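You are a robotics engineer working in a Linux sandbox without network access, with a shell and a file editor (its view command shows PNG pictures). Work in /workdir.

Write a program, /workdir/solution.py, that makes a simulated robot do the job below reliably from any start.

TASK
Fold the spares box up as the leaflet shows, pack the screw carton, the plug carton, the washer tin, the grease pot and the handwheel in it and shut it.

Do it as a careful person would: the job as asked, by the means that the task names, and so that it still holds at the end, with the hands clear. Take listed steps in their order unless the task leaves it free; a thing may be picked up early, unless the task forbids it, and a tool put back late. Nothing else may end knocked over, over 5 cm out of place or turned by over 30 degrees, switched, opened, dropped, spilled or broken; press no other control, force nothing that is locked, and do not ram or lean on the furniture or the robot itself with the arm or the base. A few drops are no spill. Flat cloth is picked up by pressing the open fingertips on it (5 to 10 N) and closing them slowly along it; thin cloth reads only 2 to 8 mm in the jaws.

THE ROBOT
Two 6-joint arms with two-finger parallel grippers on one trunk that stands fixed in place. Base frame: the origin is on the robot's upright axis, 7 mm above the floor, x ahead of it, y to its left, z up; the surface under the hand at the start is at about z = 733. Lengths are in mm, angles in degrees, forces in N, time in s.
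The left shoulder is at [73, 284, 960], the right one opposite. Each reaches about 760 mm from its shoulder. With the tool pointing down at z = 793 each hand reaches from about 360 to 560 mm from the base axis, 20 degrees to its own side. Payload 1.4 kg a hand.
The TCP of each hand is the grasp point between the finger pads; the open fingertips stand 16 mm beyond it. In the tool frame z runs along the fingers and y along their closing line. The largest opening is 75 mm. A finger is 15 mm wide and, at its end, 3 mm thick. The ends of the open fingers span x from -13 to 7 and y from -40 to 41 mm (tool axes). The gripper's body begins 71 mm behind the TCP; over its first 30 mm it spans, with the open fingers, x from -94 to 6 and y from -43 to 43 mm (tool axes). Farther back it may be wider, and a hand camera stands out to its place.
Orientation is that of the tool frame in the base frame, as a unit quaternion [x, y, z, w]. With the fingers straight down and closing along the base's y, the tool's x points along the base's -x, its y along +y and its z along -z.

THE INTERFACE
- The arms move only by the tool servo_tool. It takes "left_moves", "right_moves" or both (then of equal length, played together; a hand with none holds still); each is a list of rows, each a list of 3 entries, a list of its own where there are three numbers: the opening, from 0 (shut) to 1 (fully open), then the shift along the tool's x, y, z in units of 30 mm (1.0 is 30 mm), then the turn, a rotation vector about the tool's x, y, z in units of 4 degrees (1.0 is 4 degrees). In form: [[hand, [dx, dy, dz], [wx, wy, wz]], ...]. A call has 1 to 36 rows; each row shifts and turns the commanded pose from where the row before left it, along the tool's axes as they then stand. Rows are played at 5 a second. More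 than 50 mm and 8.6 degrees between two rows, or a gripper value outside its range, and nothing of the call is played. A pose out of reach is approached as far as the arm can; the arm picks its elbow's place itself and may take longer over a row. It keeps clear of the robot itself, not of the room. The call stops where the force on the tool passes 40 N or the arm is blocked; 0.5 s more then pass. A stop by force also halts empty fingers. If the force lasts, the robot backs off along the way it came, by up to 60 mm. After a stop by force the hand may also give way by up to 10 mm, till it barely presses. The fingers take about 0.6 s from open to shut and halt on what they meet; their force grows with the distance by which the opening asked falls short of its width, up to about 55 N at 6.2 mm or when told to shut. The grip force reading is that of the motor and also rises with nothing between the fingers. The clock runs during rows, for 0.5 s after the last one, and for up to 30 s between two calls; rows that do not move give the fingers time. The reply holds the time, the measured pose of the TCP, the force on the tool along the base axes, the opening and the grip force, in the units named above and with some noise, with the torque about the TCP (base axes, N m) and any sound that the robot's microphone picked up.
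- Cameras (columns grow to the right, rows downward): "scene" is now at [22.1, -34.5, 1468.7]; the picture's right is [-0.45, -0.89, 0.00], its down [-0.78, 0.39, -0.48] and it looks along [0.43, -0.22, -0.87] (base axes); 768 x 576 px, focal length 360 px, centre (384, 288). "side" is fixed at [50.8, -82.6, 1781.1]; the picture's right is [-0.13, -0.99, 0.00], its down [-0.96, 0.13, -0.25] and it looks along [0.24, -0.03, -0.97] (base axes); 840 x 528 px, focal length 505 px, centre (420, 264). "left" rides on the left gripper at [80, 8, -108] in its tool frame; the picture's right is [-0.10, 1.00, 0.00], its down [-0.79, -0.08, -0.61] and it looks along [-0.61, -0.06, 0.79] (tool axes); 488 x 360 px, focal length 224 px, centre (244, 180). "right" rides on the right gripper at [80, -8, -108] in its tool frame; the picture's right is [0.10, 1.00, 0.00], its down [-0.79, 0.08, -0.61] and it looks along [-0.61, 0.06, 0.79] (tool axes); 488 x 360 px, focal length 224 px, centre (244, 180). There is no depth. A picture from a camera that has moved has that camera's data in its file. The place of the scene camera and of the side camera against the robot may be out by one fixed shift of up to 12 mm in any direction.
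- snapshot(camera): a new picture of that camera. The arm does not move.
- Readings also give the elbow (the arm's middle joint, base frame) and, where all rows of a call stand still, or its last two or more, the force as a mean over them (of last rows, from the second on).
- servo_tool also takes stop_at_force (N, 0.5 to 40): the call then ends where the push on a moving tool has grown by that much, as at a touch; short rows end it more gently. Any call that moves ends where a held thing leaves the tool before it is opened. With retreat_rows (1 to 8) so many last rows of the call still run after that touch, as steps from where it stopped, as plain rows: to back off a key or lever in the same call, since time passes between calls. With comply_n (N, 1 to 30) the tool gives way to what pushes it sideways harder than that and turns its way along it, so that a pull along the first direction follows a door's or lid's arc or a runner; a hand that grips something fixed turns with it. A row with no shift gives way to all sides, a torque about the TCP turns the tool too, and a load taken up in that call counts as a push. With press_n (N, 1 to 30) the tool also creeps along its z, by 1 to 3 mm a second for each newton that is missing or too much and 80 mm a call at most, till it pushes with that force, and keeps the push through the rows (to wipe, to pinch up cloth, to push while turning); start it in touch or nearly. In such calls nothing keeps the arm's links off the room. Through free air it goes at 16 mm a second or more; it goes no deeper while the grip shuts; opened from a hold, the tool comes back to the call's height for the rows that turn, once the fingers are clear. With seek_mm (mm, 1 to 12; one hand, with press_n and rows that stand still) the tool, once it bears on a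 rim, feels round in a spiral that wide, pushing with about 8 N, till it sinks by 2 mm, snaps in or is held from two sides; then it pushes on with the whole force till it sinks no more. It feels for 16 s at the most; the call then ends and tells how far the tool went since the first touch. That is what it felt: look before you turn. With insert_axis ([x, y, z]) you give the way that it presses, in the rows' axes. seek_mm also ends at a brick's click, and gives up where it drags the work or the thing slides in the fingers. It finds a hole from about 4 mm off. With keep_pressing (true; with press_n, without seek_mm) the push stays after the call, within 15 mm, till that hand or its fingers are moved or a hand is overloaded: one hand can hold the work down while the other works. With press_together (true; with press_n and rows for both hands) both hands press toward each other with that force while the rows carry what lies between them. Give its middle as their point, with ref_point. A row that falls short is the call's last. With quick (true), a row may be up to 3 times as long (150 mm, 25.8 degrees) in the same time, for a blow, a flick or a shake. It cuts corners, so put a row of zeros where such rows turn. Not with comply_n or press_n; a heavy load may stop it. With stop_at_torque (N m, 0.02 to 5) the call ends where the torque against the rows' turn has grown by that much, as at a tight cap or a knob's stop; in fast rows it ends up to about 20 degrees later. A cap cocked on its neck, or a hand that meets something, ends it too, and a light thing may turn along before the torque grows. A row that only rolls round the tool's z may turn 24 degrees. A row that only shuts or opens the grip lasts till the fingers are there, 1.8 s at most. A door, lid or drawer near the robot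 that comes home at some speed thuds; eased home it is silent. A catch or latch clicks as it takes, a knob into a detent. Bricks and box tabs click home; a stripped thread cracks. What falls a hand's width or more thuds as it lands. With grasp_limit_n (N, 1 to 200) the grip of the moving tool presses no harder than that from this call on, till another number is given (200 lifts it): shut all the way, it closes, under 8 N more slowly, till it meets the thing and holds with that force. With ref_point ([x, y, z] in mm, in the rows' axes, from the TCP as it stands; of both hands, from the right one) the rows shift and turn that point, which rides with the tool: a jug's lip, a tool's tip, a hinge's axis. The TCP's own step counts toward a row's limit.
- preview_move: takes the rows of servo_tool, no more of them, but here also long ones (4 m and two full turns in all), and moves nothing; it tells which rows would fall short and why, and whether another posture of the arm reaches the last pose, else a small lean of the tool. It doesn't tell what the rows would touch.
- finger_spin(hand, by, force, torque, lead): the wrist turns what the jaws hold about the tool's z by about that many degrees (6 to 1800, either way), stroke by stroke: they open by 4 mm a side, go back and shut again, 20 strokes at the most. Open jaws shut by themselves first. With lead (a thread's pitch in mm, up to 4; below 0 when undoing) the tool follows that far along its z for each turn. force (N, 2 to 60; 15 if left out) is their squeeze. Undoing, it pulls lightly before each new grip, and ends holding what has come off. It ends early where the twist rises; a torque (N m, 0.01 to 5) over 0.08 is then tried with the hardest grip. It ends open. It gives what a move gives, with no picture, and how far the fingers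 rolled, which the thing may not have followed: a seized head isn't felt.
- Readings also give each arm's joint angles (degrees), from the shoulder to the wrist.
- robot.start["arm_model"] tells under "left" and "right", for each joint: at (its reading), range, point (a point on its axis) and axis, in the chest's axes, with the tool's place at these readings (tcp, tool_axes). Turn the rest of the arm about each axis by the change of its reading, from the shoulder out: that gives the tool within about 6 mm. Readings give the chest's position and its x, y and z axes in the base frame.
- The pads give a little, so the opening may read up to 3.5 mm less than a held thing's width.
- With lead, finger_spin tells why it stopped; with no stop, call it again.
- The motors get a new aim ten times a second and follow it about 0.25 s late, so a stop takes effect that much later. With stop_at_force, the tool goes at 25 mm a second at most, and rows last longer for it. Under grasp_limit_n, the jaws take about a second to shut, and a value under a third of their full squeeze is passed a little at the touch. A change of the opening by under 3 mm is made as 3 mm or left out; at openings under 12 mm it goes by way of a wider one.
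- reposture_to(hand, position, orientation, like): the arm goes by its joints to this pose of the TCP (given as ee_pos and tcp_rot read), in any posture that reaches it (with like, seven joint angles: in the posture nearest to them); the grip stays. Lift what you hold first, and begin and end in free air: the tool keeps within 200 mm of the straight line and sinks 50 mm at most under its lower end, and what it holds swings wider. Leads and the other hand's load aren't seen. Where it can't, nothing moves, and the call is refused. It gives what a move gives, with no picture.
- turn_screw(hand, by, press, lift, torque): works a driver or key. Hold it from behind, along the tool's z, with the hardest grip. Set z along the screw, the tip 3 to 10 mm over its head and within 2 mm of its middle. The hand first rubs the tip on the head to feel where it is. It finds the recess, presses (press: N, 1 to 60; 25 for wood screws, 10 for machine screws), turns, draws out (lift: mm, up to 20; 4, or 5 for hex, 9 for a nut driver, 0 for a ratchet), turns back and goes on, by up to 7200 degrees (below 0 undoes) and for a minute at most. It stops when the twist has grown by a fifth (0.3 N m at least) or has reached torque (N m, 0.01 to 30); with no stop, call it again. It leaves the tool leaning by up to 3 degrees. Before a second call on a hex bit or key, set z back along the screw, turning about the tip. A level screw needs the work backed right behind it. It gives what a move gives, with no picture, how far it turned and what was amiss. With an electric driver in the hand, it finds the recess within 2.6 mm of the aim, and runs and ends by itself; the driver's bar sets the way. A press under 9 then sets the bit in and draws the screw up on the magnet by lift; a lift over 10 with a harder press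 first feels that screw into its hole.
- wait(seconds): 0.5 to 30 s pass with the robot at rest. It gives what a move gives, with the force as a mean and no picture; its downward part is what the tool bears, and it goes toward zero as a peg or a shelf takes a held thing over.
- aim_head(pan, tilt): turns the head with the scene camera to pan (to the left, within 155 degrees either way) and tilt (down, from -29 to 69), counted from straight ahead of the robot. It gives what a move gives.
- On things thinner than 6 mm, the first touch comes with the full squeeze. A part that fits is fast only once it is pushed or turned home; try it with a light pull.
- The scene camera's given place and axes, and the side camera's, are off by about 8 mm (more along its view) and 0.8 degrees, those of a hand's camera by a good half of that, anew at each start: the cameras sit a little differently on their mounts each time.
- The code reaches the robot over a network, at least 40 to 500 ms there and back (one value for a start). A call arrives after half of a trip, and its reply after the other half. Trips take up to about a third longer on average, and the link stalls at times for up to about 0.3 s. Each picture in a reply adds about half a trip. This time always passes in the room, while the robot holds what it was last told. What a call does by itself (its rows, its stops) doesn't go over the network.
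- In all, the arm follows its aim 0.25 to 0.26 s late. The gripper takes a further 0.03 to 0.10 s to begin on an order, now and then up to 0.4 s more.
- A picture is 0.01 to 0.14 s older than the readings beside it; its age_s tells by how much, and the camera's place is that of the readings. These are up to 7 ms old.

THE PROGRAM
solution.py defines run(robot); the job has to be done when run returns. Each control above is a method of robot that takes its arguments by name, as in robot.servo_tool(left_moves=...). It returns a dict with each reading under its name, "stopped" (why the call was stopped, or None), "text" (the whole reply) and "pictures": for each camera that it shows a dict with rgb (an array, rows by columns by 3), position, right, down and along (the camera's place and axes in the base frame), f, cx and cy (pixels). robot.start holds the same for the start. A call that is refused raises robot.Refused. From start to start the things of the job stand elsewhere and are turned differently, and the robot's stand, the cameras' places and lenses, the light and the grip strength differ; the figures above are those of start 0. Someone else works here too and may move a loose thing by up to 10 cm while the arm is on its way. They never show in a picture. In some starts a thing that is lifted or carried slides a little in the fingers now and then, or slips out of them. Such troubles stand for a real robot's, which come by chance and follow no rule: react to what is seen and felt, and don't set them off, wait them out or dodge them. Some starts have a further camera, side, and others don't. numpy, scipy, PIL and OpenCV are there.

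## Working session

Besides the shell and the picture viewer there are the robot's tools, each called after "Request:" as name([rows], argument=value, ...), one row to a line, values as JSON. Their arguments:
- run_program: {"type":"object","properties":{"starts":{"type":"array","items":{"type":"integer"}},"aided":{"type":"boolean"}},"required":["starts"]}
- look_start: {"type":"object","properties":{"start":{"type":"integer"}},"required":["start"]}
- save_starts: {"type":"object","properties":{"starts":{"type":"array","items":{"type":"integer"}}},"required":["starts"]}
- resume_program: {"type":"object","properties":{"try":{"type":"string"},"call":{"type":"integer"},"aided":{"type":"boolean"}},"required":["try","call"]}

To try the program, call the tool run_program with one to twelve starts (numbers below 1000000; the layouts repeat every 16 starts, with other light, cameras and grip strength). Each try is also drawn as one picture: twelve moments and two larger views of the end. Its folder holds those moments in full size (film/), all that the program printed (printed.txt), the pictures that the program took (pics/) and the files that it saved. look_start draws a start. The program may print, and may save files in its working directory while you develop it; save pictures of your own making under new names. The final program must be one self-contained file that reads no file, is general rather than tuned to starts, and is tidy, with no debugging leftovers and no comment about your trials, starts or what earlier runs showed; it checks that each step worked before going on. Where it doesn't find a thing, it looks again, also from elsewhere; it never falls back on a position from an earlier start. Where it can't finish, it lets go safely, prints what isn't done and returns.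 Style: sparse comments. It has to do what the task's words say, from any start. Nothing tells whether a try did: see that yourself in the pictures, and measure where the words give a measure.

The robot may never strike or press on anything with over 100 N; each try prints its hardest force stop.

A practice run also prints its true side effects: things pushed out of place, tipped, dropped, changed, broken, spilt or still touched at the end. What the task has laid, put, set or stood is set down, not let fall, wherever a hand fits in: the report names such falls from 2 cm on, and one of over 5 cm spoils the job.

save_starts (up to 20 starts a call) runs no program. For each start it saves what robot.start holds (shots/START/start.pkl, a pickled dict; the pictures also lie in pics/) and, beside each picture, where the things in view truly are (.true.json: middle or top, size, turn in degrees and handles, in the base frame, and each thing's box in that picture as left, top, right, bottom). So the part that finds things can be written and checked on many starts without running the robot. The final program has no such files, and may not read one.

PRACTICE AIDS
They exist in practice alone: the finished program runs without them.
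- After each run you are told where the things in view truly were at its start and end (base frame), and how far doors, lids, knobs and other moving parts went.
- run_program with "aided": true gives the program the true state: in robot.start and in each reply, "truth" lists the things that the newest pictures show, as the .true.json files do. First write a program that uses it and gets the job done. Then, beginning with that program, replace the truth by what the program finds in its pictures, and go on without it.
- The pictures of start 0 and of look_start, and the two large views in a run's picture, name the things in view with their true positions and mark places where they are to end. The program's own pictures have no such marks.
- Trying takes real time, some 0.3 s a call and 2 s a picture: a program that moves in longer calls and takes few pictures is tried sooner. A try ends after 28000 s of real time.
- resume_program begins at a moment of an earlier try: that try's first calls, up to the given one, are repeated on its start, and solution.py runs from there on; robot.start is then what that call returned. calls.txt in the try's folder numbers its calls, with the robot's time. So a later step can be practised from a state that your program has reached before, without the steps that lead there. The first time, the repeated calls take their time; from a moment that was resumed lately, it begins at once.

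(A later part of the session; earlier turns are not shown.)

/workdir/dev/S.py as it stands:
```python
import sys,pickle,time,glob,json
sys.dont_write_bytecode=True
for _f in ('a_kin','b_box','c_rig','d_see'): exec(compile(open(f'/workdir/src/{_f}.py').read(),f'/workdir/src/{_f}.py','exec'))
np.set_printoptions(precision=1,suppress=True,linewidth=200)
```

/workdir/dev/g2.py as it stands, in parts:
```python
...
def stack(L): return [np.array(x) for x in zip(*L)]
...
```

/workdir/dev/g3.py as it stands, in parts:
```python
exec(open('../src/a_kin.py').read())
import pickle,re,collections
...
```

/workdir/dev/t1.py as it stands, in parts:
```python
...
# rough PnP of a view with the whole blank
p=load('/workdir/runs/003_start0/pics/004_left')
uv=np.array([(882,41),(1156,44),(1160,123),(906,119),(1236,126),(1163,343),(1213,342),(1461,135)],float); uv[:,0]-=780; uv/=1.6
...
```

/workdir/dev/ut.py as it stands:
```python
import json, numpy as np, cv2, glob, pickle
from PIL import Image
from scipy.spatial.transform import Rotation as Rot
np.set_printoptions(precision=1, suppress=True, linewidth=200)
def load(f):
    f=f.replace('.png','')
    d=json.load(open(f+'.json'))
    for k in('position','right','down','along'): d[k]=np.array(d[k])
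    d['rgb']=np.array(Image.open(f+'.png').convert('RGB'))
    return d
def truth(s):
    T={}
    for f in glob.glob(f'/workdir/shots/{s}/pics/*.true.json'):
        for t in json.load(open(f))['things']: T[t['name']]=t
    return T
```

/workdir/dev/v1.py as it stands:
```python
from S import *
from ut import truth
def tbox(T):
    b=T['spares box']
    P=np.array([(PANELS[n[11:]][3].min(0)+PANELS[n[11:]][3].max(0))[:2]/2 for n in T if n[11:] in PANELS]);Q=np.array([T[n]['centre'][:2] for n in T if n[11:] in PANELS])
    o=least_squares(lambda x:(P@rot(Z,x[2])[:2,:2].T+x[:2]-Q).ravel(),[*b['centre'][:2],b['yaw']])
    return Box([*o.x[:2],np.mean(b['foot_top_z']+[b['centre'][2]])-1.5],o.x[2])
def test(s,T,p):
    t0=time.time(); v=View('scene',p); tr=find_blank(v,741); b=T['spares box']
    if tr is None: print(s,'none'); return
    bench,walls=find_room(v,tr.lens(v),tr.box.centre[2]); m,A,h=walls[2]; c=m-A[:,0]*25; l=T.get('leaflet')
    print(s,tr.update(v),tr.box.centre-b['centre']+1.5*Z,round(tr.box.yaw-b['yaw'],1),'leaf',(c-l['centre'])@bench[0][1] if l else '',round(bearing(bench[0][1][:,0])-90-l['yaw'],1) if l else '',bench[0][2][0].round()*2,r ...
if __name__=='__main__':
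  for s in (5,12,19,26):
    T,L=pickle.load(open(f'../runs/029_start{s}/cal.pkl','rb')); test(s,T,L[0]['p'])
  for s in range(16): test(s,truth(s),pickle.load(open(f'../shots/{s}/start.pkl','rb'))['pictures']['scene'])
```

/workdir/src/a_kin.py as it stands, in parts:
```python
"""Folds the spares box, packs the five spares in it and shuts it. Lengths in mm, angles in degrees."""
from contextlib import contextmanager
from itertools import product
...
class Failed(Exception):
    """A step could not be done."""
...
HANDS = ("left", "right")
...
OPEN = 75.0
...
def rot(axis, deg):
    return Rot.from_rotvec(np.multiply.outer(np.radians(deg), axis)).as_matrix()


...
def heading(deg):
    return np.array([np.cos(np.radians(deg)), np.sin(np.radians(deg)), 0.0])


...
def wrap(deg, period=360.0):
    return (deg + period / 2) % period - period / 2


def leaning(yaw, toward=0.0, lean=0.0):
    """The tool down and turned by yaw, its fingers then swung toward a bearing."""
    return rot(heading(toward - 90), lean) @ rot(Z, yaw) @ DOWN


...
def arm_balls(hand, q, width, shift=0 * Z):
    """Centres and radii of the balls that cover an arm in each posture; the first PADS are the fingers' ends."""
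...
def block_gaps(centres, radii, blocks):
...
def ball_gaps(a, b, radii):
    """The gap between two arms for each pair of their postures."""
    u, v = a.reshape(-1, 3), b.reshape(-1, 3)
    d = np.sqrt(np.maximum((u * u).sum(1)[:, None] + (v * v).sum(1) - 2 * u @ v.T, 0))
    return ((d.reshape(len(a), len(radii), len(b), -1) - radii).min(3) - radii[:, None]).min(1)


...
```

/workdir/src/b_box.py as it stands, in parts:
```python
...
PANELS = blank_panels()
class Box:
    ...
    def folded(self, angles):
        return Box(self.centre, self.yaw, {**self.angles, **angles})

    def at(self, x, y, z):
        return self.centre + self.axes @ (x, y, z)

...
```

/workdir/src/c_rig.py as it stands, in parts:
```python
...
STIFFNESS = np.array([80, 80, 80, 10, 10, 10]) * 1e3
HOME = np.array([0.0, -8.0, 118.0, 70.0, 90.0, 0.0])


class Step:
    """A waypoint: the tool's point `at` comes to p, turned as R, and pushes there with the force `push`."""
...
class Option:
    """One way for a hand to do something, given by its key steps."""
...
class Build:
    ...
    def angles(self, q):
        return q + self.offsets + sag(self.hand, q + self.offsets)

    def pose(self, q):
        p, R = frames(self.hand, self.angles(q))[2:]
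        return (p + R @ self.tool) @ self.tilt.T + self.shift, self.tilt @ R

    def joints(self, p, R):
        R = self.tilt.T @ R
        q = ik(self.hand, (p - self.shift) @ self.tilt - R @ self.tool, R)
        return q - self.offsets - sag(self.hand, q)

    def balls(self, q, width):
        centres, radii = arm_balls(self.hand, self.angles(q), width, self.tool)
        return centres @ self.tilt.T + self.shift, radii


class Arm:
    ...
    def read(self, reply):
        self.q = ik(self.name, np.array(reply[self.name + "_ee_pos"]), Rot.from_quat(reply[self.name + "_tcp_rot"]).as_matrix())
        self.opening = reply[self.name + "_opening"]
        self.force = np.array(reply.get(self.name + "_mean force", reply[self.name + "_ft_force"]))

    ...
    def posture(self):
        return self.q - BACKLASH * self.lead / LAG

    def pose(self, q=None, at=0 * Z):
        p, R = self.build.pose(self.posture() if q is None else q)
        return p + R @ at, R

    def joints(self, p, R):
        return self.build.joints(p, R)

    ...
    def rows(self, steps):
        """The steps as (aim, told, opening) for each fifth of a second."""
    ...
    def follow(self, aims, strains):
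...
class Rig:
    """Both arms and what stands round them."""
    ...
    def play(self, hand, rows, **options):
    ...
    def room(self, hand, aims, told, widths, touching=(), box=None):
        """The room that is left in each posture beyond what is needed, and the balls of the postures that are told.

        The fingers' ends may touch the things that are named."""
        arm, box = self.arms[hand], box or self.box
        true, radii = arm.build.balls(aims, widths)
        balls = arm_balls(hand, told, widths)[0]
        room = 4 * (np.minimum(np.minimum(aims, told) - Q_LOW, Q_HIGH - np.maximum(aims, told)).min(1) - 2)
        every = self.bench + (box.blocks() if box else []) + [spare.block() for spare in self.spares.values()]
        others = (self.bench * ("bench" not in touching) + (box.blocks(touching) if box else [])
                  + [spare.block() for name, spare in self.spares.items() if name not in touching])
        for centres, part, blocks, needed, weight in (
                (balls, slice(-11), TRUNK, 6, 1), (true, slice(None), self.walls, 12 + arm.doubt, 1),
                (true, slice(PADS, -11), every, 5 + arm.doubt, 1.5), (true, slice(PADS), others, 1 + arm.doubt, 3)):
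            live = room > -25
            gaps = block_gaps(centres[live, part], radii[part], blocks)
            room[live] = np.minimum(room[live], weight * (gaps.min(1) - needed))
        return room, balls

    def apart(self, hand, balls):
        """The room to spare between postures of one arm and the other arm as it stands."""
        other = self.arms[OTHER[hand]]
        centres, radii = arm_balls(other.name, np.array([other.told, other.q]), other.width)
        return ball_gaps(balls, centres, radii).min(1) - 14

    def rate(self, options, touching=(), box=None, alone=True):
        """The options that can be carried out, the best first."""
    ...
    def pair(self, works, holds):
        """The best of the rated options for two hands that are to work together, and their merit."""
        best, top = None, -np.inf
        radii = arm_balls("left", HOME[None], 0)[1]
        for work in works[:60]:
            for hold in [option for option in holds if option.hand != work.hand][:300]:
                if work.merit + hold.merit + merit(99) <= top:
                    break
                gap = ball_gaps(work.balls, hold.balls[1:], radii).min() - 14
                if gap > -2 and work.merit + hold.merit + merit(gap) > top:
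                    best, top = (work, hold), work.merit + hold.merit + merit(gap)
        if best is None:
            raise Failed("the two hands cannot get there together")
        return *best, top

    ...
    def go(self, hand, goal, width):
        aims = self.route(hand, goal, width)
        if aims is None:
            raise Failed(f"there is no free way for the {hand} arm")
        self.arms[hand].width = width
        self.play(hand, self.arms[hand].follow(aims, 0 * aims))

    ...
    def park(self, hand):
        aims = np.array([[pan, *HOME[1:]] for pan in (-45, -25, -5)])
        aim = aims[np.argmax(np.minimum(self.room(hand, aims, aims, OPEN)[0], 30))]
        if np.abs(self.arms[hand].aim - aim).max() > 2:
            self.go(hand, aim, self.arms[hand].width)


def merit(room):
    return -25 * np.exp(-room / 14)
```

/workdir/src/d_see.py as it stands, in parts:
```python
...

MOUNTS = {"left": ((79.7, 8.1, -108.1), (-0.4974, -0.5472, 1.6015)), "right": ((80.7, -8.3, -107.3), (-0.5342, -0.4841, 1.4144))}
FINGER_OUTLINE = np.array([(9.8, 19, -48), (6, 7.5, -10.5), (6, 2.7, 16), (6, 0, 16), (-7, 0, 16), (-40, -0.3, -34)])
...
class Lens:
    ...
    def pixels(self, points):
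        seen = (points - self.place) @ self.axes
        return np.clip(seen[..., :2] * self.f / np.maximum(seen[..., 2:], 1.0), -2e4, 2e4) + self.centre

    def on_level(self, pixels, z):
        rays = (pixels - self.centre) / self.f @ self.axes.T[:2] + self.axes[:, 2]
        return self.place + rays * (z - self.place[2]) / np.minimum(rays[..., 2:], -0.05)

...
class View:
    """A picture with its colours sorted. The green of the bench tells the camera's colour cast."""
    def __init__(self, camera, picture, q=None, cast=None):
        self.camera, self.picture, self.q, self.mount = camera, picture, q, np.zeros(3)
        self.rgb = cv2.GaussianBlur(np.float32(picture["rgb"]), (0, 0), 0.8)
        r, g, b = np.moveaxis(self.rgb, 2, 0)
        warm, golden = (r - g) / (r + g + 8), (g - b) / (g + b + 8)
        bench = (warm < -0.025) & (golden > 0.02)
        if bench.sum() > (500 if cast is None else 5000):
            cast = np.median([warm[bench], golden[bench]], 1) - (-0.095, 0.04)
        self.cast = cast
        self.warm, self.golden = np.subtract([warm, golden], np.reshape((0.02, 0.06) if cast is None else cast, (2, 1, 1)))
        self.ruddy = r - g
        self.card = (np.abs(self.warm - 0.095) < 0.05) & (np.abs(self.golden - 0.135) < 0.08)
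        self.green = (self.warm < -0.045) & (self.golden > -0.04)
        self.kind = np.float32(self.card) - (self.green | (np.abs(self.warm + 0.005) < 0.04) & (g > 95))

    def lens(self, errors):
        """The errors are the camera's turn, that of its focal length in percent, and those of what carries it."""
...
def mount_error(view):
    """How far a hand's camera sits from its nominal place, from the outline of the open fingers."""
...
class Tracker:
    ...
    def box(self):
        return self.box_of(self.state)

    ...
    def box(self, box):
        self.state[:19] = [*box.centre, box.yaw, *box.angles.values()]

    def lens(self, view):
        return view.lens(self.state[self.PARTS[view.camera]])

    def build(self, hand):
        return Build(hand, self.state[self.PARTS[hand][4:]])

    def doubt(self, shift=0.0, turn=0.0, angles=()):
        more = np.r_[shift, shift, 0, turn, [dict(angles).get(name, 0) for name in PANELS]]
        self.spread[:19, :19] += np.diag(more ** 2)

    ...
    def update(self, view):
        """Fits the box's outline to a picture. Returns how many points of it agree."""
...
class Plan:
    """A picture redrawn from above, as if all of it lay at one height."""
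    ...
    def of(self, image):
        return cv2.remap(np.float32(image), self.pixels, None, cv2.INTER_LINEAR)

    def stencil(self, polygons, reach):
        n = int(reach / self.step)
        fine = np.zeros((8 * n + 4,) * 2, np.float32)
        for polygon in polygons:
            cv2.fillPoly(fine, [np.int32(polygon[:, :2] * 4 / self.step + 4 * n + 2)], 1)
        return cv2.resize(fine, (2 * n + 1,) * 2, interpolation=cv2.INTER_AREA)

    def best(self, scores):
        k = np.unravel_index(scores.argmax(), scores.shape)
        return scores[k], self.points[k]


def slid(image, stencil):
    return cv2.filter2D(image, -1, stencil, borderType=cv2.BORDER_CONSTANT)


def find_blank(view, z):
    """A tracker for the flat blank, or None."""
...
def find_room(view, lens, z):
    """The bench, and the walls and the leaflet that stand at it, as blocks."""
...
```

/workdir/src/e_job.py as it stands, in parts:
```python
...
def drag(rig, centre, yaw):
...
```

View /workdir/v/m.png

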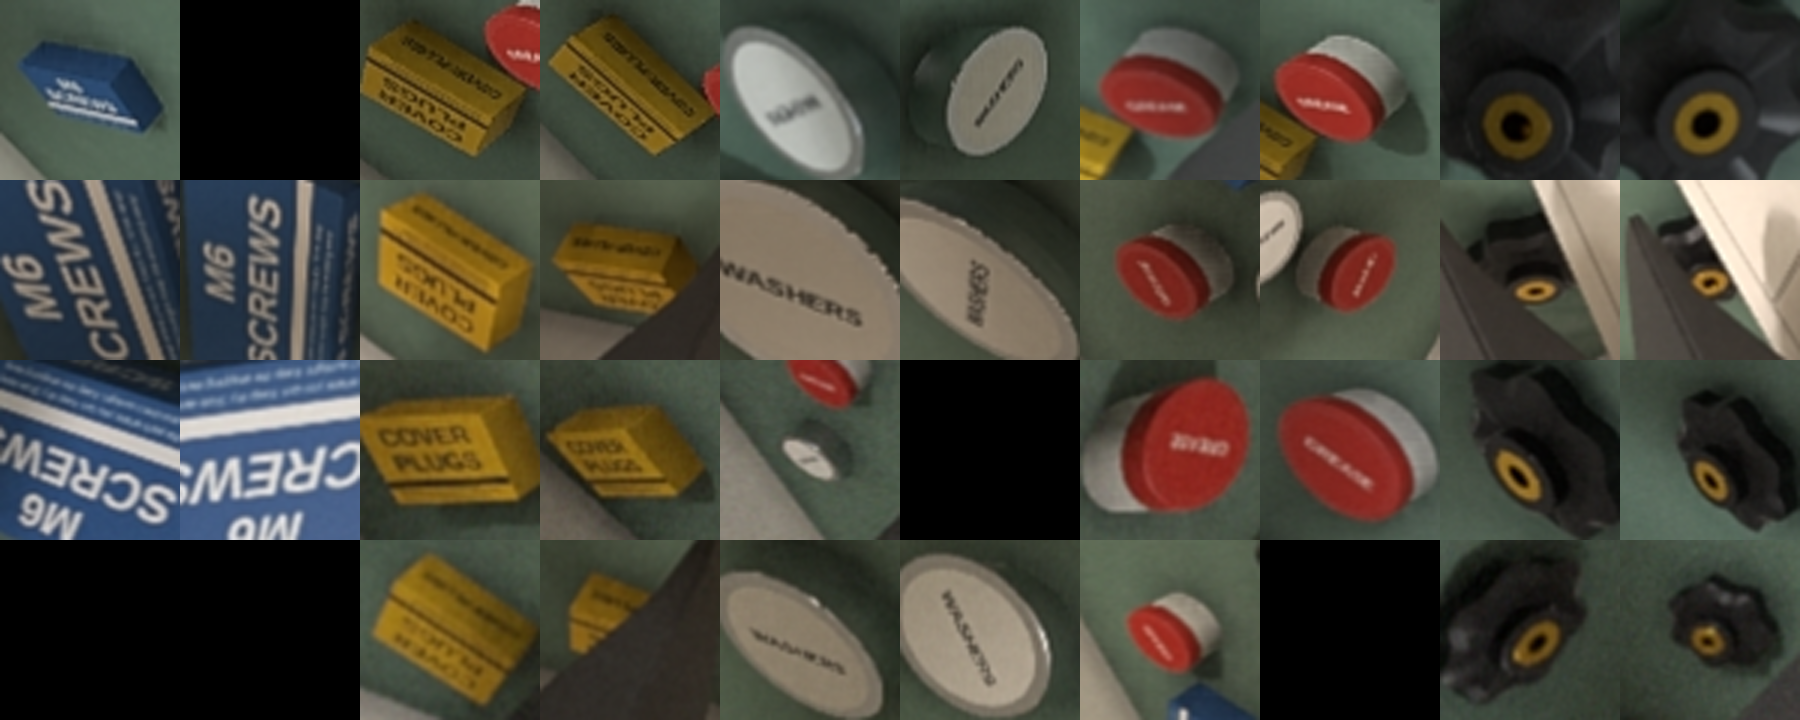

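```bash
cd /workdir/src; cat >> d_see.py <<'E'


class Spare:
    """A thing to be packed. Its colour covers a patch on its top and goes so deep down its sides."""

    def __init__(self, size, patch, depth, colour):
        self.size, self.patch, self.depth, self.colour = np.array(size, float), patch, depth, colour
        self.round = size[0] == size[1]
        self.foot, self.yaw = None, 0.0

    def block(self):
        half = self.size * (0.45 if self.round else 0.5)
        return block(self.foot, rot(Z, self.yaw), half * (-1, -1, 0), (*half[:2], self.size[2]))

    def outline(self, yaw):
        if self.round:
            return np.array([heading(deg) for deg in range(0, 360, 20)]) * self.size[0] / 2
        return np.array([(-1, -1, 0), (1, -1, 0), (1, 1, 0), (-1, 1, 0)]) * self.size / 2 @ rot(Z, yaw).T

    def find(self, view, lens, near, size):
        """Looks for it on a square round a point of what it stands on. Returns its foot and yaw, or None."""
        top = near + self.size[2] * Z
        for size, step, turn in ((size, 2, 15), (24, 1, 2)):
            plan = Plan(view, lens, top, size + 110, step)
            marked = cv2.morphologyEx(plan.of(self.colour(view)), cv2.MORPH_CLOSE, np.ones((9 // step | 1,) * 2))
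            weight = np.float32(np.abs(plan.points - top).max(2) < size / 2)
            if self.patch < 1:
                weight *= np.minimum(1.4 * cv2.blur(plan.of(view.dark), (28 // step,) * 2), 1)
            found = []
            for yaw in (0,) if self.round else range(0, 180, turn):
                rim_top = self.outline(yaw) * self.patch
                rim_low = lens.on_level(lens.pixels(top + rim_top - self.depth * Z), top[2]) - top
                shape = plan.stencil([cv2.convexHull(np.float32([*rim_top, *rim_low])[:, :2].copy())[:, 0]], 70)
                ring = cv2.dilate(shape, np.ones((12 // step + 1,) * 2)) - shape
                found.append((*plan.best(weight * slid(marked, shape / shape.sum() - ring / ring.sum())), yaw))
            score, top, yaw = max(found, key=lambda each: each[0])
        self.score = score
        return (top - self.size[2] * Z, yaw) if score > 0.5 else None


def spares():
    return {
        "screw carton": Spare((68, 44, 22), 1, 22, lambda view: view.golden < -0.1),
        "plug carton": Spare((54, 40, 22), 1, 22, lambda view: (view.golden > 0.3) & (view.warm < 0.25)),
        "washer tin": Spare((46, 46, 20), 1, 0, lambda view: view.pale),
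        "grease pot": Spare((40, 40, 24), 1, 8, lambda view: view.warm > 0.25),
        "handwheel": Spare((47, 47, 24), 0.24, 0, lambda view: (view.golden > 0.15) & (view.warm > 0)),
    }
E
python3 - <<'E'
d=open('d_see.py').read()
d=d.replace('''        self.kind = np.float32(self.card) - (self.green | (np.abs(self.warm + 0.005) < 0.04) & (g > 95))
''','''        level = np.median(np.r_[g[self.green | self.card], 90])
        self.pale = (np.abs(self.warm + 0.005) < 0.04) & (g > 1.05 * level)
        self.dark = self.rgb.max(2) < 0.6 * level
        self.kind = np.float32(self.card) - (self.green | self.pale)
''')
open('d_see.py','w').write(d)
E
cd ../dev; cat > v4.py <<'E'
from v1 import *
out=pickle.load(open('u1.pkl','rb'))
def tst(s,T,p):
    v=View('scene',p); tr=find_blank(v,741)
    if not tr: return
    tb=tbox(T); print(s,end=' '); t0=time.time()
    for n,sp in spares().items():
        r=sp.find(v,tr.lens(v),np.array([480,-80,tr.box.centre[2]]),760)
        if n in T: print(n[:2],round(sp.score,2),r and ((r[0]-tr.box.centre)@tr.box.axes-(T[n]['centre']-tb.centre)@tb.axes)[:2].round(),'' if sp.round or not r else wrap(r[1]-T[n]['yaw'],180),end='|')
        else: print(n[:2],'hid',round(sp.score,2),end='|')
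    print(round(time.time()-t0,1))
for s in (5,12,19,26):
    T,L=pickle.load(open(f'../runs/029_start{s}/cal.pkl','rb')); tst(s,T,L[0]['p']); D=out[s][1]
    for n,sp in spares().items():
        c=np.array(T[n]['centre']); print('   ',n,end=' ')
        for d,l in zip(D,L[1:]):
            u=d['lens'].pixels(c)
            if 45<u[0]<440 and 45<u[1]<170 and d['n']>30:
                r=sp.find(View(l['h'],l['p']),d['lens'],np.r_[c[:2]+8,out[s][0].centre[2]],100); print(round(sp.score,2),r and round(np.linalg.norm((r[0]-c)[:2])),end=',')
        print()
for s in (0,1,2,3,8,9,11,13,14,15): tst(s,truth(s),pickle.load(open(f'../shots/{s}/start.pkl','rb'))['pictures']['scene'])
E
python3 v4.py
```

```text
5 sc 0.9 [-1.  2.] 1.0|pl 0.87 [-1.  5.] 3.0|wa 0.87 [-2.  3.] |gr 0.89 [-1.  4.] |ha 0.53 [0. 7.] |1.2
    screw carton 0.8 6,
    plug carton 0.9 6,
    washer tin 0.88 7,0.92 5,0.89 2,0.93 4,0.92 4,0.9 4,0.84 5,0.93 5,0.8 14,0.84 7,0.82 5,
    grease pot 0.93 3,0.91 3,0.88 2,
    handwheel 0.73 3,0.69 5,0.67 5,0.76 5,0.86 2,0.89 4,0.86 2,0.86 3,0.83 1,0.79 4,
12 sc 0.77 [-0.  1.] 1.0|pl 0.86 [-0.  1.] 1.0|wa 0.83 [-0.  2.] |gr 0.85 [-0.  1.] |ha 0.41 None |1.1
    screw carton 0.86 6,0.89 1,0.9 4,0.95 2,0.8 4,0.94 4,0.95 3,
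    plug carton 0.27 None,0.92 3,0.91 2,
    washer tin 0.93 5,0.94 3,0.93 5,0.93 4,0.95 4,0.94 3,
    grease pot 0.84 4,0.86 5,
    handwheel 0.29 None,0.6 5,0.09 None,0.58 8,0.48 None,0.7 4,0.69 3,0.59 4,0.13 None,
19 sc 0.9 [-1.  1.] -1.0|pl 0.9 [-1. -1.] -1.0|wa 0.85 [-1.  1.] |gr 0.9 [ 0. -0.] |ha 0.47 None |1.0
    screw carton 0.93 4,0.93 1,0.89 5,0.95 2,0.95 1,0.83 1,0.93 4,0.94 4,0.91 3,0.95 2,
    plug carton 0.89 9,0.93 3,0.9 0,
    washer tin 
    grease pot 0.83 6,0.9 5,
    handwheel 0.7 6,0.59 9,0.7 7,0.63 12,
26 sc 0.84 [ 1. -0.] -1.0|pl 0.85 [3. 1.] -1.0|wa 0.85 [1. 2.] |gr 0.85 [1. 1.] |ha 0.46 None |1.0
    screw carton 
    plug carton 0.92 5,0.91 4,
    washer tin 0.85 3,0.93 3,
    grease pot 0.85 6,
    handwheel 0.53 6,0.53 11,
0 sc 0.9 [-0.  3.] 0.0|pl 0.85 [-2.  3.] -2.0|wa 0.87 [-1.  3.] |gr 0.88 [-1.  4.] |ha 0.43 None |1.1
1 sc 0.92 [1. 2.] -2.0|pl 0.88 [0. 2.] -1.0|wa 0.88 [-3.  3.] |gr 0.7 [1. 6.] |ha 0.56 [-3.  6.] |1.0
2 sc 0.91 [1. 2.] 1.0|pl 0.89 [1. 2.] 1.0|wa 0.77 [140. 423.] |gr 0.91 [0. 1.] |ha 0.51 [-3.  4.] |1.1
3 sc 0.75 [-1.  3.] -1.0|pl 0.01 None |wa 0.89 [-1.  4.] |gr 0.88 [-0.  2.] |ha 0.48 None |1.1
8 sc 0.9 [-0.  1.] 1.0|pl 0.01 None |wa 0.87 [-1.  2.] |gr 0.89 [-0.  2.] |ha 0.62 [ -84. -110.] |1.0
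9 sc 0.92 [-0.  2.] -1.0|pl 0.87 [-1.  1.] -3.0|wa 0.91 [-1.  3.] |gr 0.78 [-0.  5.] |ha 0.52 [-7. 10.] |1.0
11 sc 0.8 [0. 5.] -2.0|pl 0.87 [0. 3.] -1.0|wa 0.78 [-1.  5.] |gr 0.82 [0. 3.] |ha 0.36 None |1.0
13 sc 0.89 [0. 2.] 1.0|pl 0.88 [-1.  2.] -4.0|wa 0.84 [-1.  3.] |gr 0.84 [-1.  2.] |ha 0.43 None |1.0
14 sc 0.02 None |pl 0.44 None |wa 0.82 [-0.  3.] |gr 0.88 [-0.  1.] |ha 0.51 [-8.  8.] |1.0
15 sc 0.81 [-3.  0.] -2.0|pl 0.72 [-4. -3.] 11.0|wa 0.85 [-2.  3.] |gr 0.81 [-2.  1.] |ha 0.39 None |1.1
```

```bash
cd /workdir/src; python3 - <<'E'
d=open('d_see.py').read()
i=d.index('class Spare:')
d=d[:i]+'''class Spare:
    """A thing to be packed. It shows its colour between two depths below its top, and may have a mark in the middle."""

    def __init__(self, size, depths, colour, mark=None):
        self.size, self.depths, self.colour, self.mark = np.array(size, float), depths, colour, mark
        self.round = size[0] == size[1]
        self.foot, self.yaw = None, 0.0

    def block(self):
        half = self.size * (0.45 if self.round else 0.5)
        return block(self.foot, rot(Z, self.yaw), half * (-1, -1, 0), (*half[:2], self.size[2]))

    def outline(self, yaw):
        if self.round:
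            return np.array([heading(deg) for deg in range(0, 360, 20)]) * self.size[0] / 2
        return np.array([(-1, -1, 0), (1, -1, 0), (1, 1, 0), (-1, 1, 0)]) * self.size / 2 @ rot(Z, yaw).T

    def find(self, view, lens, near, size):
        """Looks for it on a square round a point of what it stands on. Returns its foot and yaw, or None."""
        top = near + self.size[2] * Z
        for size, step, turn in ((size, 2, 15), (24, 1, 2)):
            plan = Plan(view, lens, top, size + 110, step)
            own = cv2.morphologyEx(plan.of(self.colour(view)), cv2.MORPH_CLOSE, np.ones((9 // step | 1,) * 2))
            clutter = np.maximum(own, 0.6 * plan.of(~(view.green | view.card)))
            weight = np.float32(np.abs(plan.points - top).max(2) < size / 2)
            if self.mark:
                weight *= np.minimum(8 * cv2.blur(plan.of(self.mark(view)), (16 // step + 1,) * 2), 1)
            found = []
            for yaw in (0,) if self.round else range(0, 180, turn):
                rims = lens.on_level(lens.pixels(np.vstack([top + self.outline(yaw) - depth * Z for depth in self.depths])), top[2])
                shape = plan.stencil([cv2.convexHull(np.float32(rims - top)[:, :2].copy())[:, 0]], 70)
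                ring = cv2.dilate(shape, np.ones((12 // step + 1,) * 2)) - shape
                found.append((*plan.best(weight * (slid(own, shape / shape.sum()) - slid(clutter, ring / ring.sum()))), yaw))
            score, top, yaw = max(found, key=lambda each: each[0])
        self.score = score
        return (top - self.size[2] * Z, yaw) if score > 0.45 else None


def spares():
    return {
        "screw carton": Spare((68, 44, 22), (0, 22), lambda view: view.golden < -0.1),
        "plug carton": Spare((54, 40, 22), (0, 22), lambda view: (view.golden > 0.3) & (view.warm < 0.25)),
        "washer tin": Spare((46, 46, 20), (0, 0), lambda view: view.pale),
        "grease pot": Spare((40, 40, 24), (0, 8), lambda view: view.warm > 0.25),
        "handwheel": Spare((46, 46, 24), (12, 24), lambda view: view.dark & ~view.green, lambda view: view.golden > 0.2),
    }
'''
d=d.replace("self.rgb.max(2) < 0.6 * level","self.rgb.max(2) < 0.7 * level")
open('d_see.py','w').write(d)
E
cd ../dev; python3 v4.py | grep -v '^    [spwg]'
```

```text
5 sc 0.81 [-1.  2.] -1.0|pl 0.59 [-1.  5.] -1.0|wa 0.87 [-2.  3.] |gr 0.53 [-1.  2.] |ha 0.65 [0. 1.] |1.9
    handwheel 0.81 4,0.77 1,0.81 1,0.79 1,0.83 4,0.84 4,0.73 7,0.84 4,0.73 6,0.83 3,
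12 sc 0.7 [-0.  1.] 1.0|pl 0.55 [-2.  1.] -3.0|wa 0.76 [-0.  2.] |gr 0.47 [-0. -0.] |ha 0.59 [ 2. -2.] |1.7
    handwheel 0.08 None,0.25 None,0.22 None,0.79 3,0.81 9,0.83 3,0.87 4,0.72 5,0.18 None,
19 sc 0.82 [-1.  1.] -1.0|pl 0.66 [-1. -1.] -3.0|wa 0.84 [-1.  1.] |gr 0.53 [ 1. -1.] |ha 0.62 [ 1. -1.] |2.1
    handwheel 0.83 0,0.78 3,0.84 4,0.78 7,
26 sc 0.77 [ 2. -1.] -1.0|pl 0.56 [3. 1.] 3.0|wa 0.84 [1. 2.] |gr 0.47 [1. 0.] |ha 0.34 None |1.6
    handwheel 0.76 2,0.68 3,
0 sc 0.82 [-0.  3.] -2.0|pl 0.67 [-2.  3.] -2.0|wa 0.87 [-1.  3.] |gr 0.56 [-0.  4.] |ha 0.54 [2. 2.] |1.7
1 sc 0.86 [0. 3.] -2.0|pl 0.72 [1. 2.] -3.0|wa 0.87 [-3.  3.] |gr 0.34 None |ha 0.69 [2. 1.] |1.7
2 sc 0.85 [1. 2.] 1.0|pl 0.66 [1. 2.] 1.0|wa 0.55 [139. 423.] |gr 0.58 [0. 1.] |ha 0.58 [ 1. -0.] |1.7
3 sc 0.59 [0. 3.] -1.0|pl 0.01 None |wa 0.69 [-1.  3.] |gr 0.51 [-0. -0.] |ha 0.64 [ 0. -0.] |1.7
8 sc 0.82 [-0.  1.] 1.0|pl 0.01 None |wa 0.85 [-1.  2.] |gr 0.53 [-0.  2.] |ha 0.66 [ 2. -2.] |1.7
9 sc 0.83 [-0.  2.] -1.0|pl 0.66 [-1.  1.] -1.0|wa 0.8 [-0.  4.] |gr 0.37 None |ha 0.63 [-2.  5.] |1.7
11 sc 0.69 [-0.  4.] -2.0|pl 0.59 [0. 3.] -3.0|wa 0.76 [-1.  5.] |gr 0.48 [ 1. -0.] |ha 0.25 None |1.7
13 sc 0.79 [0. 2.] 1.0|pl 0.59 [-1.  2.] 0.0|wa 0.83 [-1.  3.] |gr 0.45 None |ha 0.59 [ 2. -1.] |1.7
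14 sc 0.0 None |pl 0.26 None |wa 0.82 [-0.  3.] |gr 0.54 [1. 1.] |ha 0.7 [3. 0.] |1.7
15 sc 0.7 [-3.  1.] 0.0|pl 0.47 [-3. -7.] 11.0|wa 0.83 [-2.  3.] |gr 0.42 None |ha 0.53 [ 3. -1.] |1.7
```

```bash
cd /workdir/src; python3 - <<'E'
d=open('d_see.py').read()
d=d.replace("            clutter = np.maximum(own, 0.6 * plan.of(~(view.green | view.card)))\n","")
d=d.replace("weight * (slid(own, shape / shape.sum()) - slid(clutter, ring / ring.sum()))","weight * slid(own, shape / shape.sum() - ring / ring.sum())")
d=d.replace("def find(self, view, lens, near, size):","def find(self, view, lens, near, size, walls=()):")
d=d.replace("weight = np.float32(np.abs(plan.points - top).max(2) < size / 2)","weight = np.float32((np.abs(plan.points - top).max(2) < size / 2) & (block_gaps(plan.points, 10, walls) > 0))")
d=d.replace("view.dark & ~view.green","view.dark").replace("self.rgb.max(2) < 0.7 * level","self.rgb.max(2) < 0.6 * level").replace("lambda view: view.golden > 0.2)","lambda view: view.golden > 0.17)")
open('d_see.py','w').write(d)
E
cd ../dev; python3 v4.py | grep -v '^    [spwg]' | sed 's/.*|ha/ha/' | tr '\n' ' '
```

```text
ha 0.69 [1. 3.] |1.0     handwheel 0.7 0,0.85 2,0.77 1,0.77 3,0.73 2,0.8 4,0.83 4,0.72 4,0.69 4,0.79 3, ha 0.66 [2. 2.] |0.9     handwheel 0.41 None,0.49 9,0.66 4,0.68 4,0.68 1,0.52 7,0.52 11,0.44 None,0.8 4, ha 0.72 [1. 1.] |1.0     handwheel 0.8 3,0.79 4,0.77 5,0.69 12, ha 0.72 [ 2. -0.] |1.0     handwheel 0.7 2,0.78 10, ha 0.7 [-1.  4.] |1.1 ha 0.76 [-0.  4.] |1.0 ha 0.71 [1. 0.] |1.0 ha 0.75 [-0.  2.] |1.0 ha 0.76 [ 1. -0.] |1.0 ha 0.54 [-15.   9.] |1.1 ha 0.45 None |1.0 ha 0.68 [2. 1.] |1.0 ha 0.71 [-1.  2.] |1.1 ha 0.62 [-0.  1.] |1.0 
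```

```bash
cd /workdir/src; cat >> d_see.py <<'E'


class Eyes:
    """Keeps the rig's knowledge of the box, the spares and its own arms up to date."""

    def __init__(self, rig):
        self.rig, self.tracker = rig, None
        self.casts, self.mounts = {}, {hand: [] for hand in HANDS}

    def view(self, camera):
        reply = self.rig.robot.snapshot(camera=camera)
        view = View(camera, reply["pictures"][camera], cast=self.casts.get(camera))
        self.casts[camera] = view.cast
        if camera in HANDS:
            arm, mounts = self.rig.arms[camera], self.mounts[camera]
            arm.read(reply)
            if len(mounts) < 7 and arm.opening > OPEN - 1:
                mounts.append(mount_error(view))
            view.q, view.mount = arm.posture(), np.median(mounts, 0)
        return view

    def fit(self, view):
        self.tracker.box = self.rig.box
        agreeing = self.tracker.update(view)
        self.rig.box = self.tracker.box
        for hand, arm in self.rig.arms.items():
            arm.build = self.tracker.build(hand)
        return agreeing

    def track(self, *cameras):
        return sum(self.fit(self.view(camera)) for camera in cameras)

    def survey(self):
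        rig = self.rig
        for pan, tilt in ((-5, 62), (15, 66), (-25, 55)):
            rig.robot.aim_head(pan=pan, tilt=tilt)
            view = self.view("scene")
            rig.bench, rig.walls = find_room(view, view.lens(np.zeros(7)), BENCH_HEIGHT)
            for hand in HANDS:
                rig.park(hand)
            self.tracker = find_blank(self.view("scene"), BENCH_HEIGHT)
            if self.tracker:
                rig.box = self.tracker.box
                return self.look_round()
        raise Failed("the flat box is not to be seen")

    def look_round(self):
        rig, view = self.rig, self.view("scene")
        self.fit(view)
        lens, z = self.tracker.lens(view), rig.box.centre[2]
        rig.bench, rig.walls = find_room(view, lens, z)
        for name, spare in spares().items():
            found = spare.find(view, lens, np.array([480, -80, z]), 760, rig.walls)
            if found:
                spare.foot, spare.yaw = found
                rig.spares[name] = spare

    def lookouts(self, hands, targets, count=150):
        """Free postures from which a hand's camera sees one of these points."""
        rng, options = np.random.default_rng(0), []
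        for hand, target, _ in product(hands, targets, range(count)):
            R = leaning(*rng.uniform(0, (360, 360, 38)))
            sight = R @ (-0.45, 0, 0.89)
            if sight[2] < -0.65:
                options.append(Option(hand, [Step(target - sight * rng.uniform(230, 330), R, OPEN, np.array(MOUNTS[hand][0]))]))
        return [option for option in self.rig.rate(options, alone=False) if option.merit > -10]

    def calibrate(self, hand):
        rig, arm = self.rig, self.rig.arms[hand]
        targets = [rig.box.at(x, y, 0) for x, y in ((-90, -120), (90, -120), (100, 100), (0, -100))]
        steps = [option.steps[0] for option in self.lookouts([hand], targets)]
        goals = np.array([arm.joints(step.p - step.R @ step.at, step.R) for step in steps]).reshape(-1, 6)
        visited, good = [], 0
        while good < 6:
            if len(visited) >= min(len(goals), 14):
                raise Failed(f"the {hand} camera does not find the box")
            novelty = np.linalg.norm(goals[:, None] - visited, axis=2).min(1) if visited else -np.abs(goals - goals.mean(0)).sum(1)
            visited.append(goals[novelty.argmax()])
            with suppress(Failed):
                rig.go(hand, visited[-1], OPEN)
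                good += self.track(hand) > 25
        rig.park(hand)
        arm.doubt = 0.0
E
python3 - <<'E'
a=open('a_kin.py').read()
a=a.replace("import contextmanager","import contextmanager, suppress")
open('a_kin.py','w').write(a)
d=open('d_see.py').read()
d=d.replace("MOUNTS = {","BENCH_HEIGHT = 740.0\nMOUNTS = {",1)
open('d_see.py','w').write(d)
c=open('c_rig.py').read()
c=c.replace('''        self.play(hand, self.arms[hand].follow(aims, 0 * aims))''','''        rows = self.arms[hand].follow(aims, 0 * aims)
        self.play(hand, rows + rows[-1:] * 3)''')
c=c.replace("and the balls of the postures that are told.","and its balls, as told and as they truly lie.")
c=c.replace("        return room, balls\n","        return room, np.stack([balls, true], 1)\n")
c=c.replace('''        centres, radii = arm_balls(other.name, np.array([other.told, other.q]), other.width)
        return ball_gaps(balls, centres, radii).min(1) - 14''','''        told, true = arm_balls(other.name, other.told[None], other.width)[0], other.build.balls(other.q[None], other.width)[0]
        return arm_gaps(balls, np.stack([told, true], 1))[:, 0]''')
c=c.replace('''        radii = arm_balls("left", HOME[None], 0)[1]\n''','').replace("ball_gaps(work.balls, hold.balls[1:], radii).min() - 14","arm_gaps(work.balls, hold.balls[1:]).min()")
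c=c.replace('''def merit(room):''','''def arm_gaps(a, b):
    radii = arm_balls("left", HOME[None], 0)[1]
    return np.minimum(ball_gaps(a[:, 0], b[:, 0], radii) - 10, ball_gaps(a[:, 1], b[:, 1], radii) - 12)


def merit(room):''').replace('''    radii = arm_balls("left", HOME[None], 0)[1]\n    return''','    return').replace("b[:, 0], radii","b[:, 0], RADII").replace("b[:, 1], radii","b[:, 1], RADII").replace('''70.0, 90.0, 0.0])
''','''70.0, 90.0, 0.0])
RADII = arm_balls("left", HOME[None], 0)[1]
''')
open('c_rig.py','w').write(c)
E
cat > x_practice.py <<'E'

np.set_printoptions(precision=1, suppress=True, linewidth=200)
import pickle, os


class Spy:
    """Passes calls on, keeps the truth and the numbers of the calls."""
    def __init__(s, robot): s.robot, s.start, s.Refused, s.n, s.T, s.fresh, s.last = robot, robot.start, robot.Refused, 0, {}, {}, None
    def __getattr__(s, name):
        def call(**k):
            s.n += 1; s.last = r = getattr(s.robot, name)(**k)
            if name == 'snapshot':
                for t in r.get('truth', []): k = t['name'].replace('spares box ', ''); s.T[k] = t; s.fresh[k] = s.n
            for line in r['text'].split('\n'):
                if 'sound' in line.lower() or 'heard' in line.lower(): print(f'[{s.n} {line[:90]}]', end=' ')
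            return r
        return call


def save(rig, eyes, tag):
    S = dict(arms=rig.arms, box=rig.box, bench=rig.bench, walls=rig.walls), {k: (s.foot, s.yaw) for k, s in rig.spares.items()}, dict(tracker=eyes.tracker, casts=eyes.casts, mounts=eyes.mounts)
    def flat(o):
        if isinstance(o, dict): return {k: flat(v) for k, v in o.items()}
        if isinstance(o, (Arm, Box, Tracker, Build)): return {'__c': type(o).__name__, **flat(vars(o))}
        return o
    pickle.dump([flat(x) for x in S], open(f'{tag}.pkl', 'wb')); print(f'<{tag}@{rig.robot.n}>')


def begin(robot, state=None):
    if 't' not in robot.start: robot.start = robot.wait(seconds=0.5)
    rig = Rig(Spy(robot)); eyes = rig.eyes = Eyes(rig)
    if state:
        def un(o):
            if not isinstance(o, dict): return o
            d = {k: un(v) for k, v in o.items()}
            if '__c' not in d: return d
            c = globals()[d.pop('__c')]; x = c.__new__(c); vars(x).update(d); return x
        import base64, zlib
        a, s, e = map(un, pickle.loads(zlib.decompress(base64.b85decode(state)))); vars(rig).update(a); vars(eyes).update(e)
        for k, sp in spares().items():
            if k in s: sp.foot, sp.yaw = s[k]; rig.spares[k] = sp
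    else:
        eyes.survey()
        for h in HANDS: eyes.calibrate(h)
        eyes.look_round(); save(rig, eyes, 'cal')
    return rig, eyes


def short(k): return ''.join(w[0] for w in k.split())


def peek(rig, *names, cams=('left', 'right', 'scene')):
    n = rig.robot.n
    for c in cams:
        rig.robot.snapshot(camera=c)
        if names and all(rig.robot.fresh.get(k, 0) > n for k in names): break
    return [rig.robot.T[k]['now'] if rig.robot.fresh.get(k, 0) > n else None for k in names]


def adopt(rig):
    rig.box = rig.box.folded({k: t['now'] for k, t in rig.robot.T.items() if 'now' in t and k in PANELS})


def show(rig, tag=''):
    T, b = rig.robot.T, rig.box; t = T.get('spares box')
    print('SHOW', tag, t and (t['centre'][:2], t['yaw'], t['tilt']), b.centre, round(b.yaw, 1), ' '.join(f"{short(k)}={T[k]['now']:.0f}/{a:.0f}" for k, a in b.angles.items() if k in T and max(abs(T[k]['now']), abs(a)) > 1.5))


def say(rig, hand, step, tag=''):
    a = rig.arms[hand]; b = rig.box; p, R = a.pose(at=step.at)
    print(tag, hand[0], 'at', (b.axes.T @ (p - b.centre)).round(), 'err', (b.axes.T @ (p - step.p)).round(), 'F', (b.axes.T @ a.force).round(), end=' ')


def run(robot):
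    import traceback
    try:
        main(*begin(robot, STATE))
    except Exception as e:
        print('\nERR', repr(e), [f'{f.name}:{f.lineno}' for f in traceback.extract_tb(e.__traceback__)][1:])
E
cat > mk.sh <<'E'
# usage: mk.sh experiment.py [state.pkl]
cd /workdir/src; cat a_kin.py b_box.py c_rig.py d_see.py e_job.py x_practice.py $1 > ../solution.py
python3 -c "
import sys,zlib,base64
print('STATE =',repr(base64.b85encode(zlib.compress(open('/workdir/runs/'+sys.argv[1],'rb').read())) if len(sys.argv)>1 else None))" $2 >> ../solution.py
python3 -m py_compile ../solution.py; rm -rf ../__pycache__
E
cat > x7.py <<'E'


def main(rig, eyes):
    show(rig); print({k[:2]:(s.foot-rig.robot.T[k]['centre'])[:2] for k,s in rig.spares.items()}, rig.robot.last['t'])
E
sh mk.sh x7.py
```

```text
(no output)
```

Request:
run_program(starts=[0,12], aided=true)

```text
start 0: the program ran to its end; ended at 16 s after 8 calls; force stops 0; side effects: none; picture: runs/030_start0/film.png
truly, at the start (base frame, mm): spares box middle [368.0, -37.0, 734.0], turned -4.0 degrees; screw carton middle [322.0, -375.0, 744.0], turned 122.0 degrees; spares box inside top [368.0, -36.0, 736.0], turned -4.0 degrees; plug carton middle [238.0, -275.0, 744.0], turned -54.0 degrees; washer tin middle [456.0, -385.0, 743.0], turned 40.0 degrees; grease pot middle [239.0, -363.0, 745.0], turned 86.0 degrees; handwheel middle [570.0, -415.0, 745.0], turned -75.0 degrees; spares box left side middle [242.0, -28.0, 734.0], turned to 0.0 degrees (shut 90.0, open 0.0); spares box left back ear middle [251.0, 88.0, 734.0], turned to 0.0 degrees (shut 90.0, open 0.0); spares box left front ear middle [233.0, -145.0, 734.0], turned to -0.0 degrees (shut 90.0, open 0.0); spares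 box back wall middle [377.0, 79.0, 734.0], turned to -0.0 degrees (shut 90.0, open 0.0); spares box front wall middle [359.0, -153.0, 734.0], turned to -0.0 degrees (shut 90.0, open 0.0); spares box inner wall middle [355.0, -208.0, 734.0], turned to 0.0 degrees (shut 90.0, open 0.0); spares box wall top middle [357.0, -181.0, 734.0], turned to -0.0 degrees (shut 90.0, open 0.0); spares box left lid wing middle [269.0, 201.0, 734.0], turned to 0.0 degrees (shut 90.0, open 0.0); spares box right side middle [494.0, -47.0, 734.0], turned to 0.0 degrees (shut 90.0, open 0.0)
truly, at the end (base frame, mm): spares box middle [368.0, -37.0, 734.0], turned -4.0 degrees; screw carton middle [322.0, -375.0, 744.0], turned 122.0 degrees; spares box inside top [368.0, -36.0, 736.0], turned -4.0 degrees; plug carton middle [238.0, -275.0, 744.0], turned -54.0 degrees; washer tin middle [456.0, -385.0, 743.0], turned 40.0 degrees; grease pot middle [239.0, -363.0, 745.0], turned 86.0 degrees; handwheel middle [570.0, -415.0, 745.0], turned -75.0 degrees; spares box front wall middle [359.0, -153.0, 734.0], turned to -0.0 degrees (shut 90.0, open 0.0); spares box wall top middle [357.0, -181.0, 734.0], turned to -0.0 degrees (shut 90.0, open 0.0); spares box inner wall middle [355.0, -208.0, 734.0], turned to 0.0 degrees (shut 90.0, open 0.0); spares box left front ear middle [233.0, -145.0, 734.0], turned to -0.0 degrees (shut 90.0, open 0.0); spares box left side middle [242.0, -28.0, 734.0], turned to 0.0 degrees (shut 90.0, open 0.0); spares box right front ear middle [484.0, -164.0, 734.0], turned to -0.0 degrees (shut 90.0, open 0.0); spares box right side middle [494.0, -47.0, 734.0], turned to 0.0 degrees (shut 90.0, open 0.0); spares box back wall middle [377.0, 79.0, 734.0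], turned to -0.0 degrees (shut 90.0, open 0.0); spares box left back ear middle [251.0, 88.0, 734.0], turned to 0.0 degrees (shut 90.0, open 0.0)
truly, parts that move: spares box left side turns from 90 (shut) to 0 (open) degrees: 0 at the start, 0 to 0 on the way, 0 at the end; spares box left back ear turns from 90 (shut) to 0 (open) degrees: 0 at the start, 0 to 0 on the way, 0 at the end; spares box left front ear turns from 90 (shut) to 0 (open) degrees: -0 at the start, -0 to -0 on the way, -0 at the end; spares box back wall turns from 90 (shut) to 0 (open) degrees: -0 at the start, -0 to -0 on the way, -0 at the end; spares box front wall turns from 90 (shut) to 0 (open) degrees: -0 at the start, -0 to -0 on the way, -0 at the end; spares box inner wall turns from 90 (shut) to 0 (open) degrees: 0 at the start, 0 to 0 on the way, 0 at the end; spares box wall top turns from 90 (shut) to 0 (open) degrees: -0 at the start, -0 to -0 on the way, -0 at the end; spares box left lid wing turns from 90 (shut) to 0 (open) degrees: 0 at the start, 0 to 0 on the way, 0 at the end

ERR KeyError('left_ee_pos') ['begin:1144', 'calibrate:944', 'track:894', '<genexpr>:894', 'view:879', 'read:296']

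start 12: the program ran to its end; ended at 16 s after 8 calls; force stops 0; side effects: none; picture: runs/030_start12/film.png
truly, at the start (base frame, mm): spares box middle [340.0, 34.0, 742.0], turned 44.0 degrees; screw carton middle [490.0, -228.0, 752.0], turned -105.0 degrees; spares box inside top [339.0, 35.0, 744.0], turned 44.0 degrees; plug carton middle [673.0, -34.0, 752.0], turned -43.0 degrees; washer tin middle [559.0, -162.0, 751.0], turned 178.0 degrees; grease pot middle [594.0, -225.0, 753.0], turned -139.0 degrees; handwheel middle [603.0, 69.0, 753.0], turned 52.0 degrees; spares box back wall middle [259.0, 117.0, 742.0], turned to -0.0 degrees (shut 90.0, open 0.0); spares box left front ear middle [332.0, -138.0, 742.0], turned to -0.0 degrees (shut 90.0, open 0.0); spares box right side middle [430.0, 122.0, 742.0], turned to 0.0 degrees (shut 90.0, open 0.0); spares box right back ear middle [349.0, 205.0, 742.0], turned to 0.0 degrees (shut 90.0, open 0.0); leaflet middle [459.0, 287.0, 888.0], turned -51.0 degrees; spares box left side middle [250.0, -54.0, 742.0], turned to 0.0 degrees (shut 90.0, open 0.0); spares box left back ear middle [169.0, 29.0, 742.0], turned to 0.0 degrees (shut 90.0, open 0.0); spares box front wall middle [421.0, -49.0, 742.0], turned to -0.0 degrees (shut 90.0, open 0.0); spares box lid middle [181.0, 196.0, 742.0], turned to 0.0 degrees (shut 90.0, open 0.0)
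truly, at the end (base frame, mm): spares box middle [340.0, 34.0, 742.0], turned 44.0 degrees; screw carton middle [490.0, -228.0, 752.0], turned -105.0 degrees; spares box inside top [339.0, 35.0, 744.0], turned 44.0 degrees; plug carton middle [673.0, -34.0, 752.0], turned -43.0 degrees; washer tin middle [559.0, -162.0, 751.0], turned 178.0 degrees; grease pot middle [594.0, -225.0, 753.0], turned -139.0 degrees; handwheel middle [603.0, 69.0, 753.0], turned 52.0 degrees; spares box front wall middle [421.0, -49.0, 742.0], turned to -0.0 degrees (shut 90.0, open 0.0); spares box wall top middle [441.0, -69.0, 742.0], turned to -0.0 degrees (shut 90.0, open 0.0); spares box left side middle [250.0, -54.0, 742.0], turned to 0.0 degrees (shut 90.0, open 0.0); spares box left front ear middle [332.0, -138.0, 742.0], turned to -0.0 degrees (shut 90.0, open 0.0); spares box inner wall middle [460.0, -89.0, 742.0], turned to 0.0 degrees (shut 90.0, open 0.0); spares box right side middle [430.0, 122.0, 742.0], turned to 0.0 degrees (shut 90.0, open 0.0); spares box right front ear middle [512.0, 38.0, 742.0], turned to -0.0 degrees (shut 90.0, open 0.0); spares box back wall middle [259.0, 117.0, 742.0], turned to -0.0 degrees (shut 90.0, open 0.0); spares box left back ear middle [169.0, 29.0, 742.0], turned to 0.0 degrees (shut 90.0, open 0.0)
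truly, parts that move: spares box back wall turns from 90 (shut) to 0 (open) degrees: -0 at the start, -0 to -0 on the way, -0 at the end; spares box left front ear turns from 90 (shut) to 0 (open) degrees: -0 at the start, -0 to -0 on the way, -0 at the end; spares box right side turns from 90 (shut) to 0 (open) degrees: 0 at the start, 0 to 0 on the way, 0 at the end; spares box right back ear turns from 90 (shut) to 0 (open) degrees: 0 at the start, 0 to 0 on the way, 0 at the end; spares box left side turns from 90 (shut) to 0 (open) degrees: 0 at the start, 0 to 0 on the way, 0 at the end; spares box left back ear turns from 90 (shut) to 0 (open) degrees: 0 at the start, 0 to 0 on the way, 0 at the end; spares box front wall turns from 90 (shut) to 0 (open) degrees: -0 at the start, -0 to -0 on the way, -0 at the end; spares box lid turns from 90 (shut) to 0 (open) degrees: 0 at the start, 0 to 0 on the way, 0 at the end

ERR KeyError('left_ee_pos') ['begin:1144', 'calibrate:944', 'track:894', '<genexpr>:894', 'view:879', 'read:296']
```

```bash
cd /workdir/src; python3 - <<'E'
d=open('d_see.py').read()
d=d.replace('''        reply = self.rig.robot.snapshot(camera=camera)
        view = View(camera, reply["pictures"][camera], cast=self.casts.get(camera))''','''        reply = self.rig.robot.wait(seconds=0.5)
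        view = View(camera, self.rig.robot.snapshot(camera=camera)["pictures"][camera], cast=self.casts.get(camera))''')
open('d_see.py','w').write(d)
c=open('c_rig.py').read()
c=c.replace('''        rows = self.arms[hand].follow(aims, 0 * aims)
        self.play(hand, rows + rows[-1:] * 3)''','''        self.play(hand, self.arms[hand].follow(aims, 0 * aims))''')
open('c_rig.py','w').write(c)
E
cat > x7.py <<'E'


def main(rig, eyes):
    show(rig); print({k[:2]:(s.foot-rig.robot.T[k]['centre'])[:2] for k,s in rig.spares.items()})
    drag(rig,rig.box.at(-5,-55,0),40); eyes.tracker.doubt(15,5)
    for h in HANDS: rig.park(h)
    print(eyes.track('scene')); show(rig); save(rig,eyes,'drag')
E
sh mk.sh x7.py; wc -l ../solution.py
```

```text
1186 ../solution.py
```

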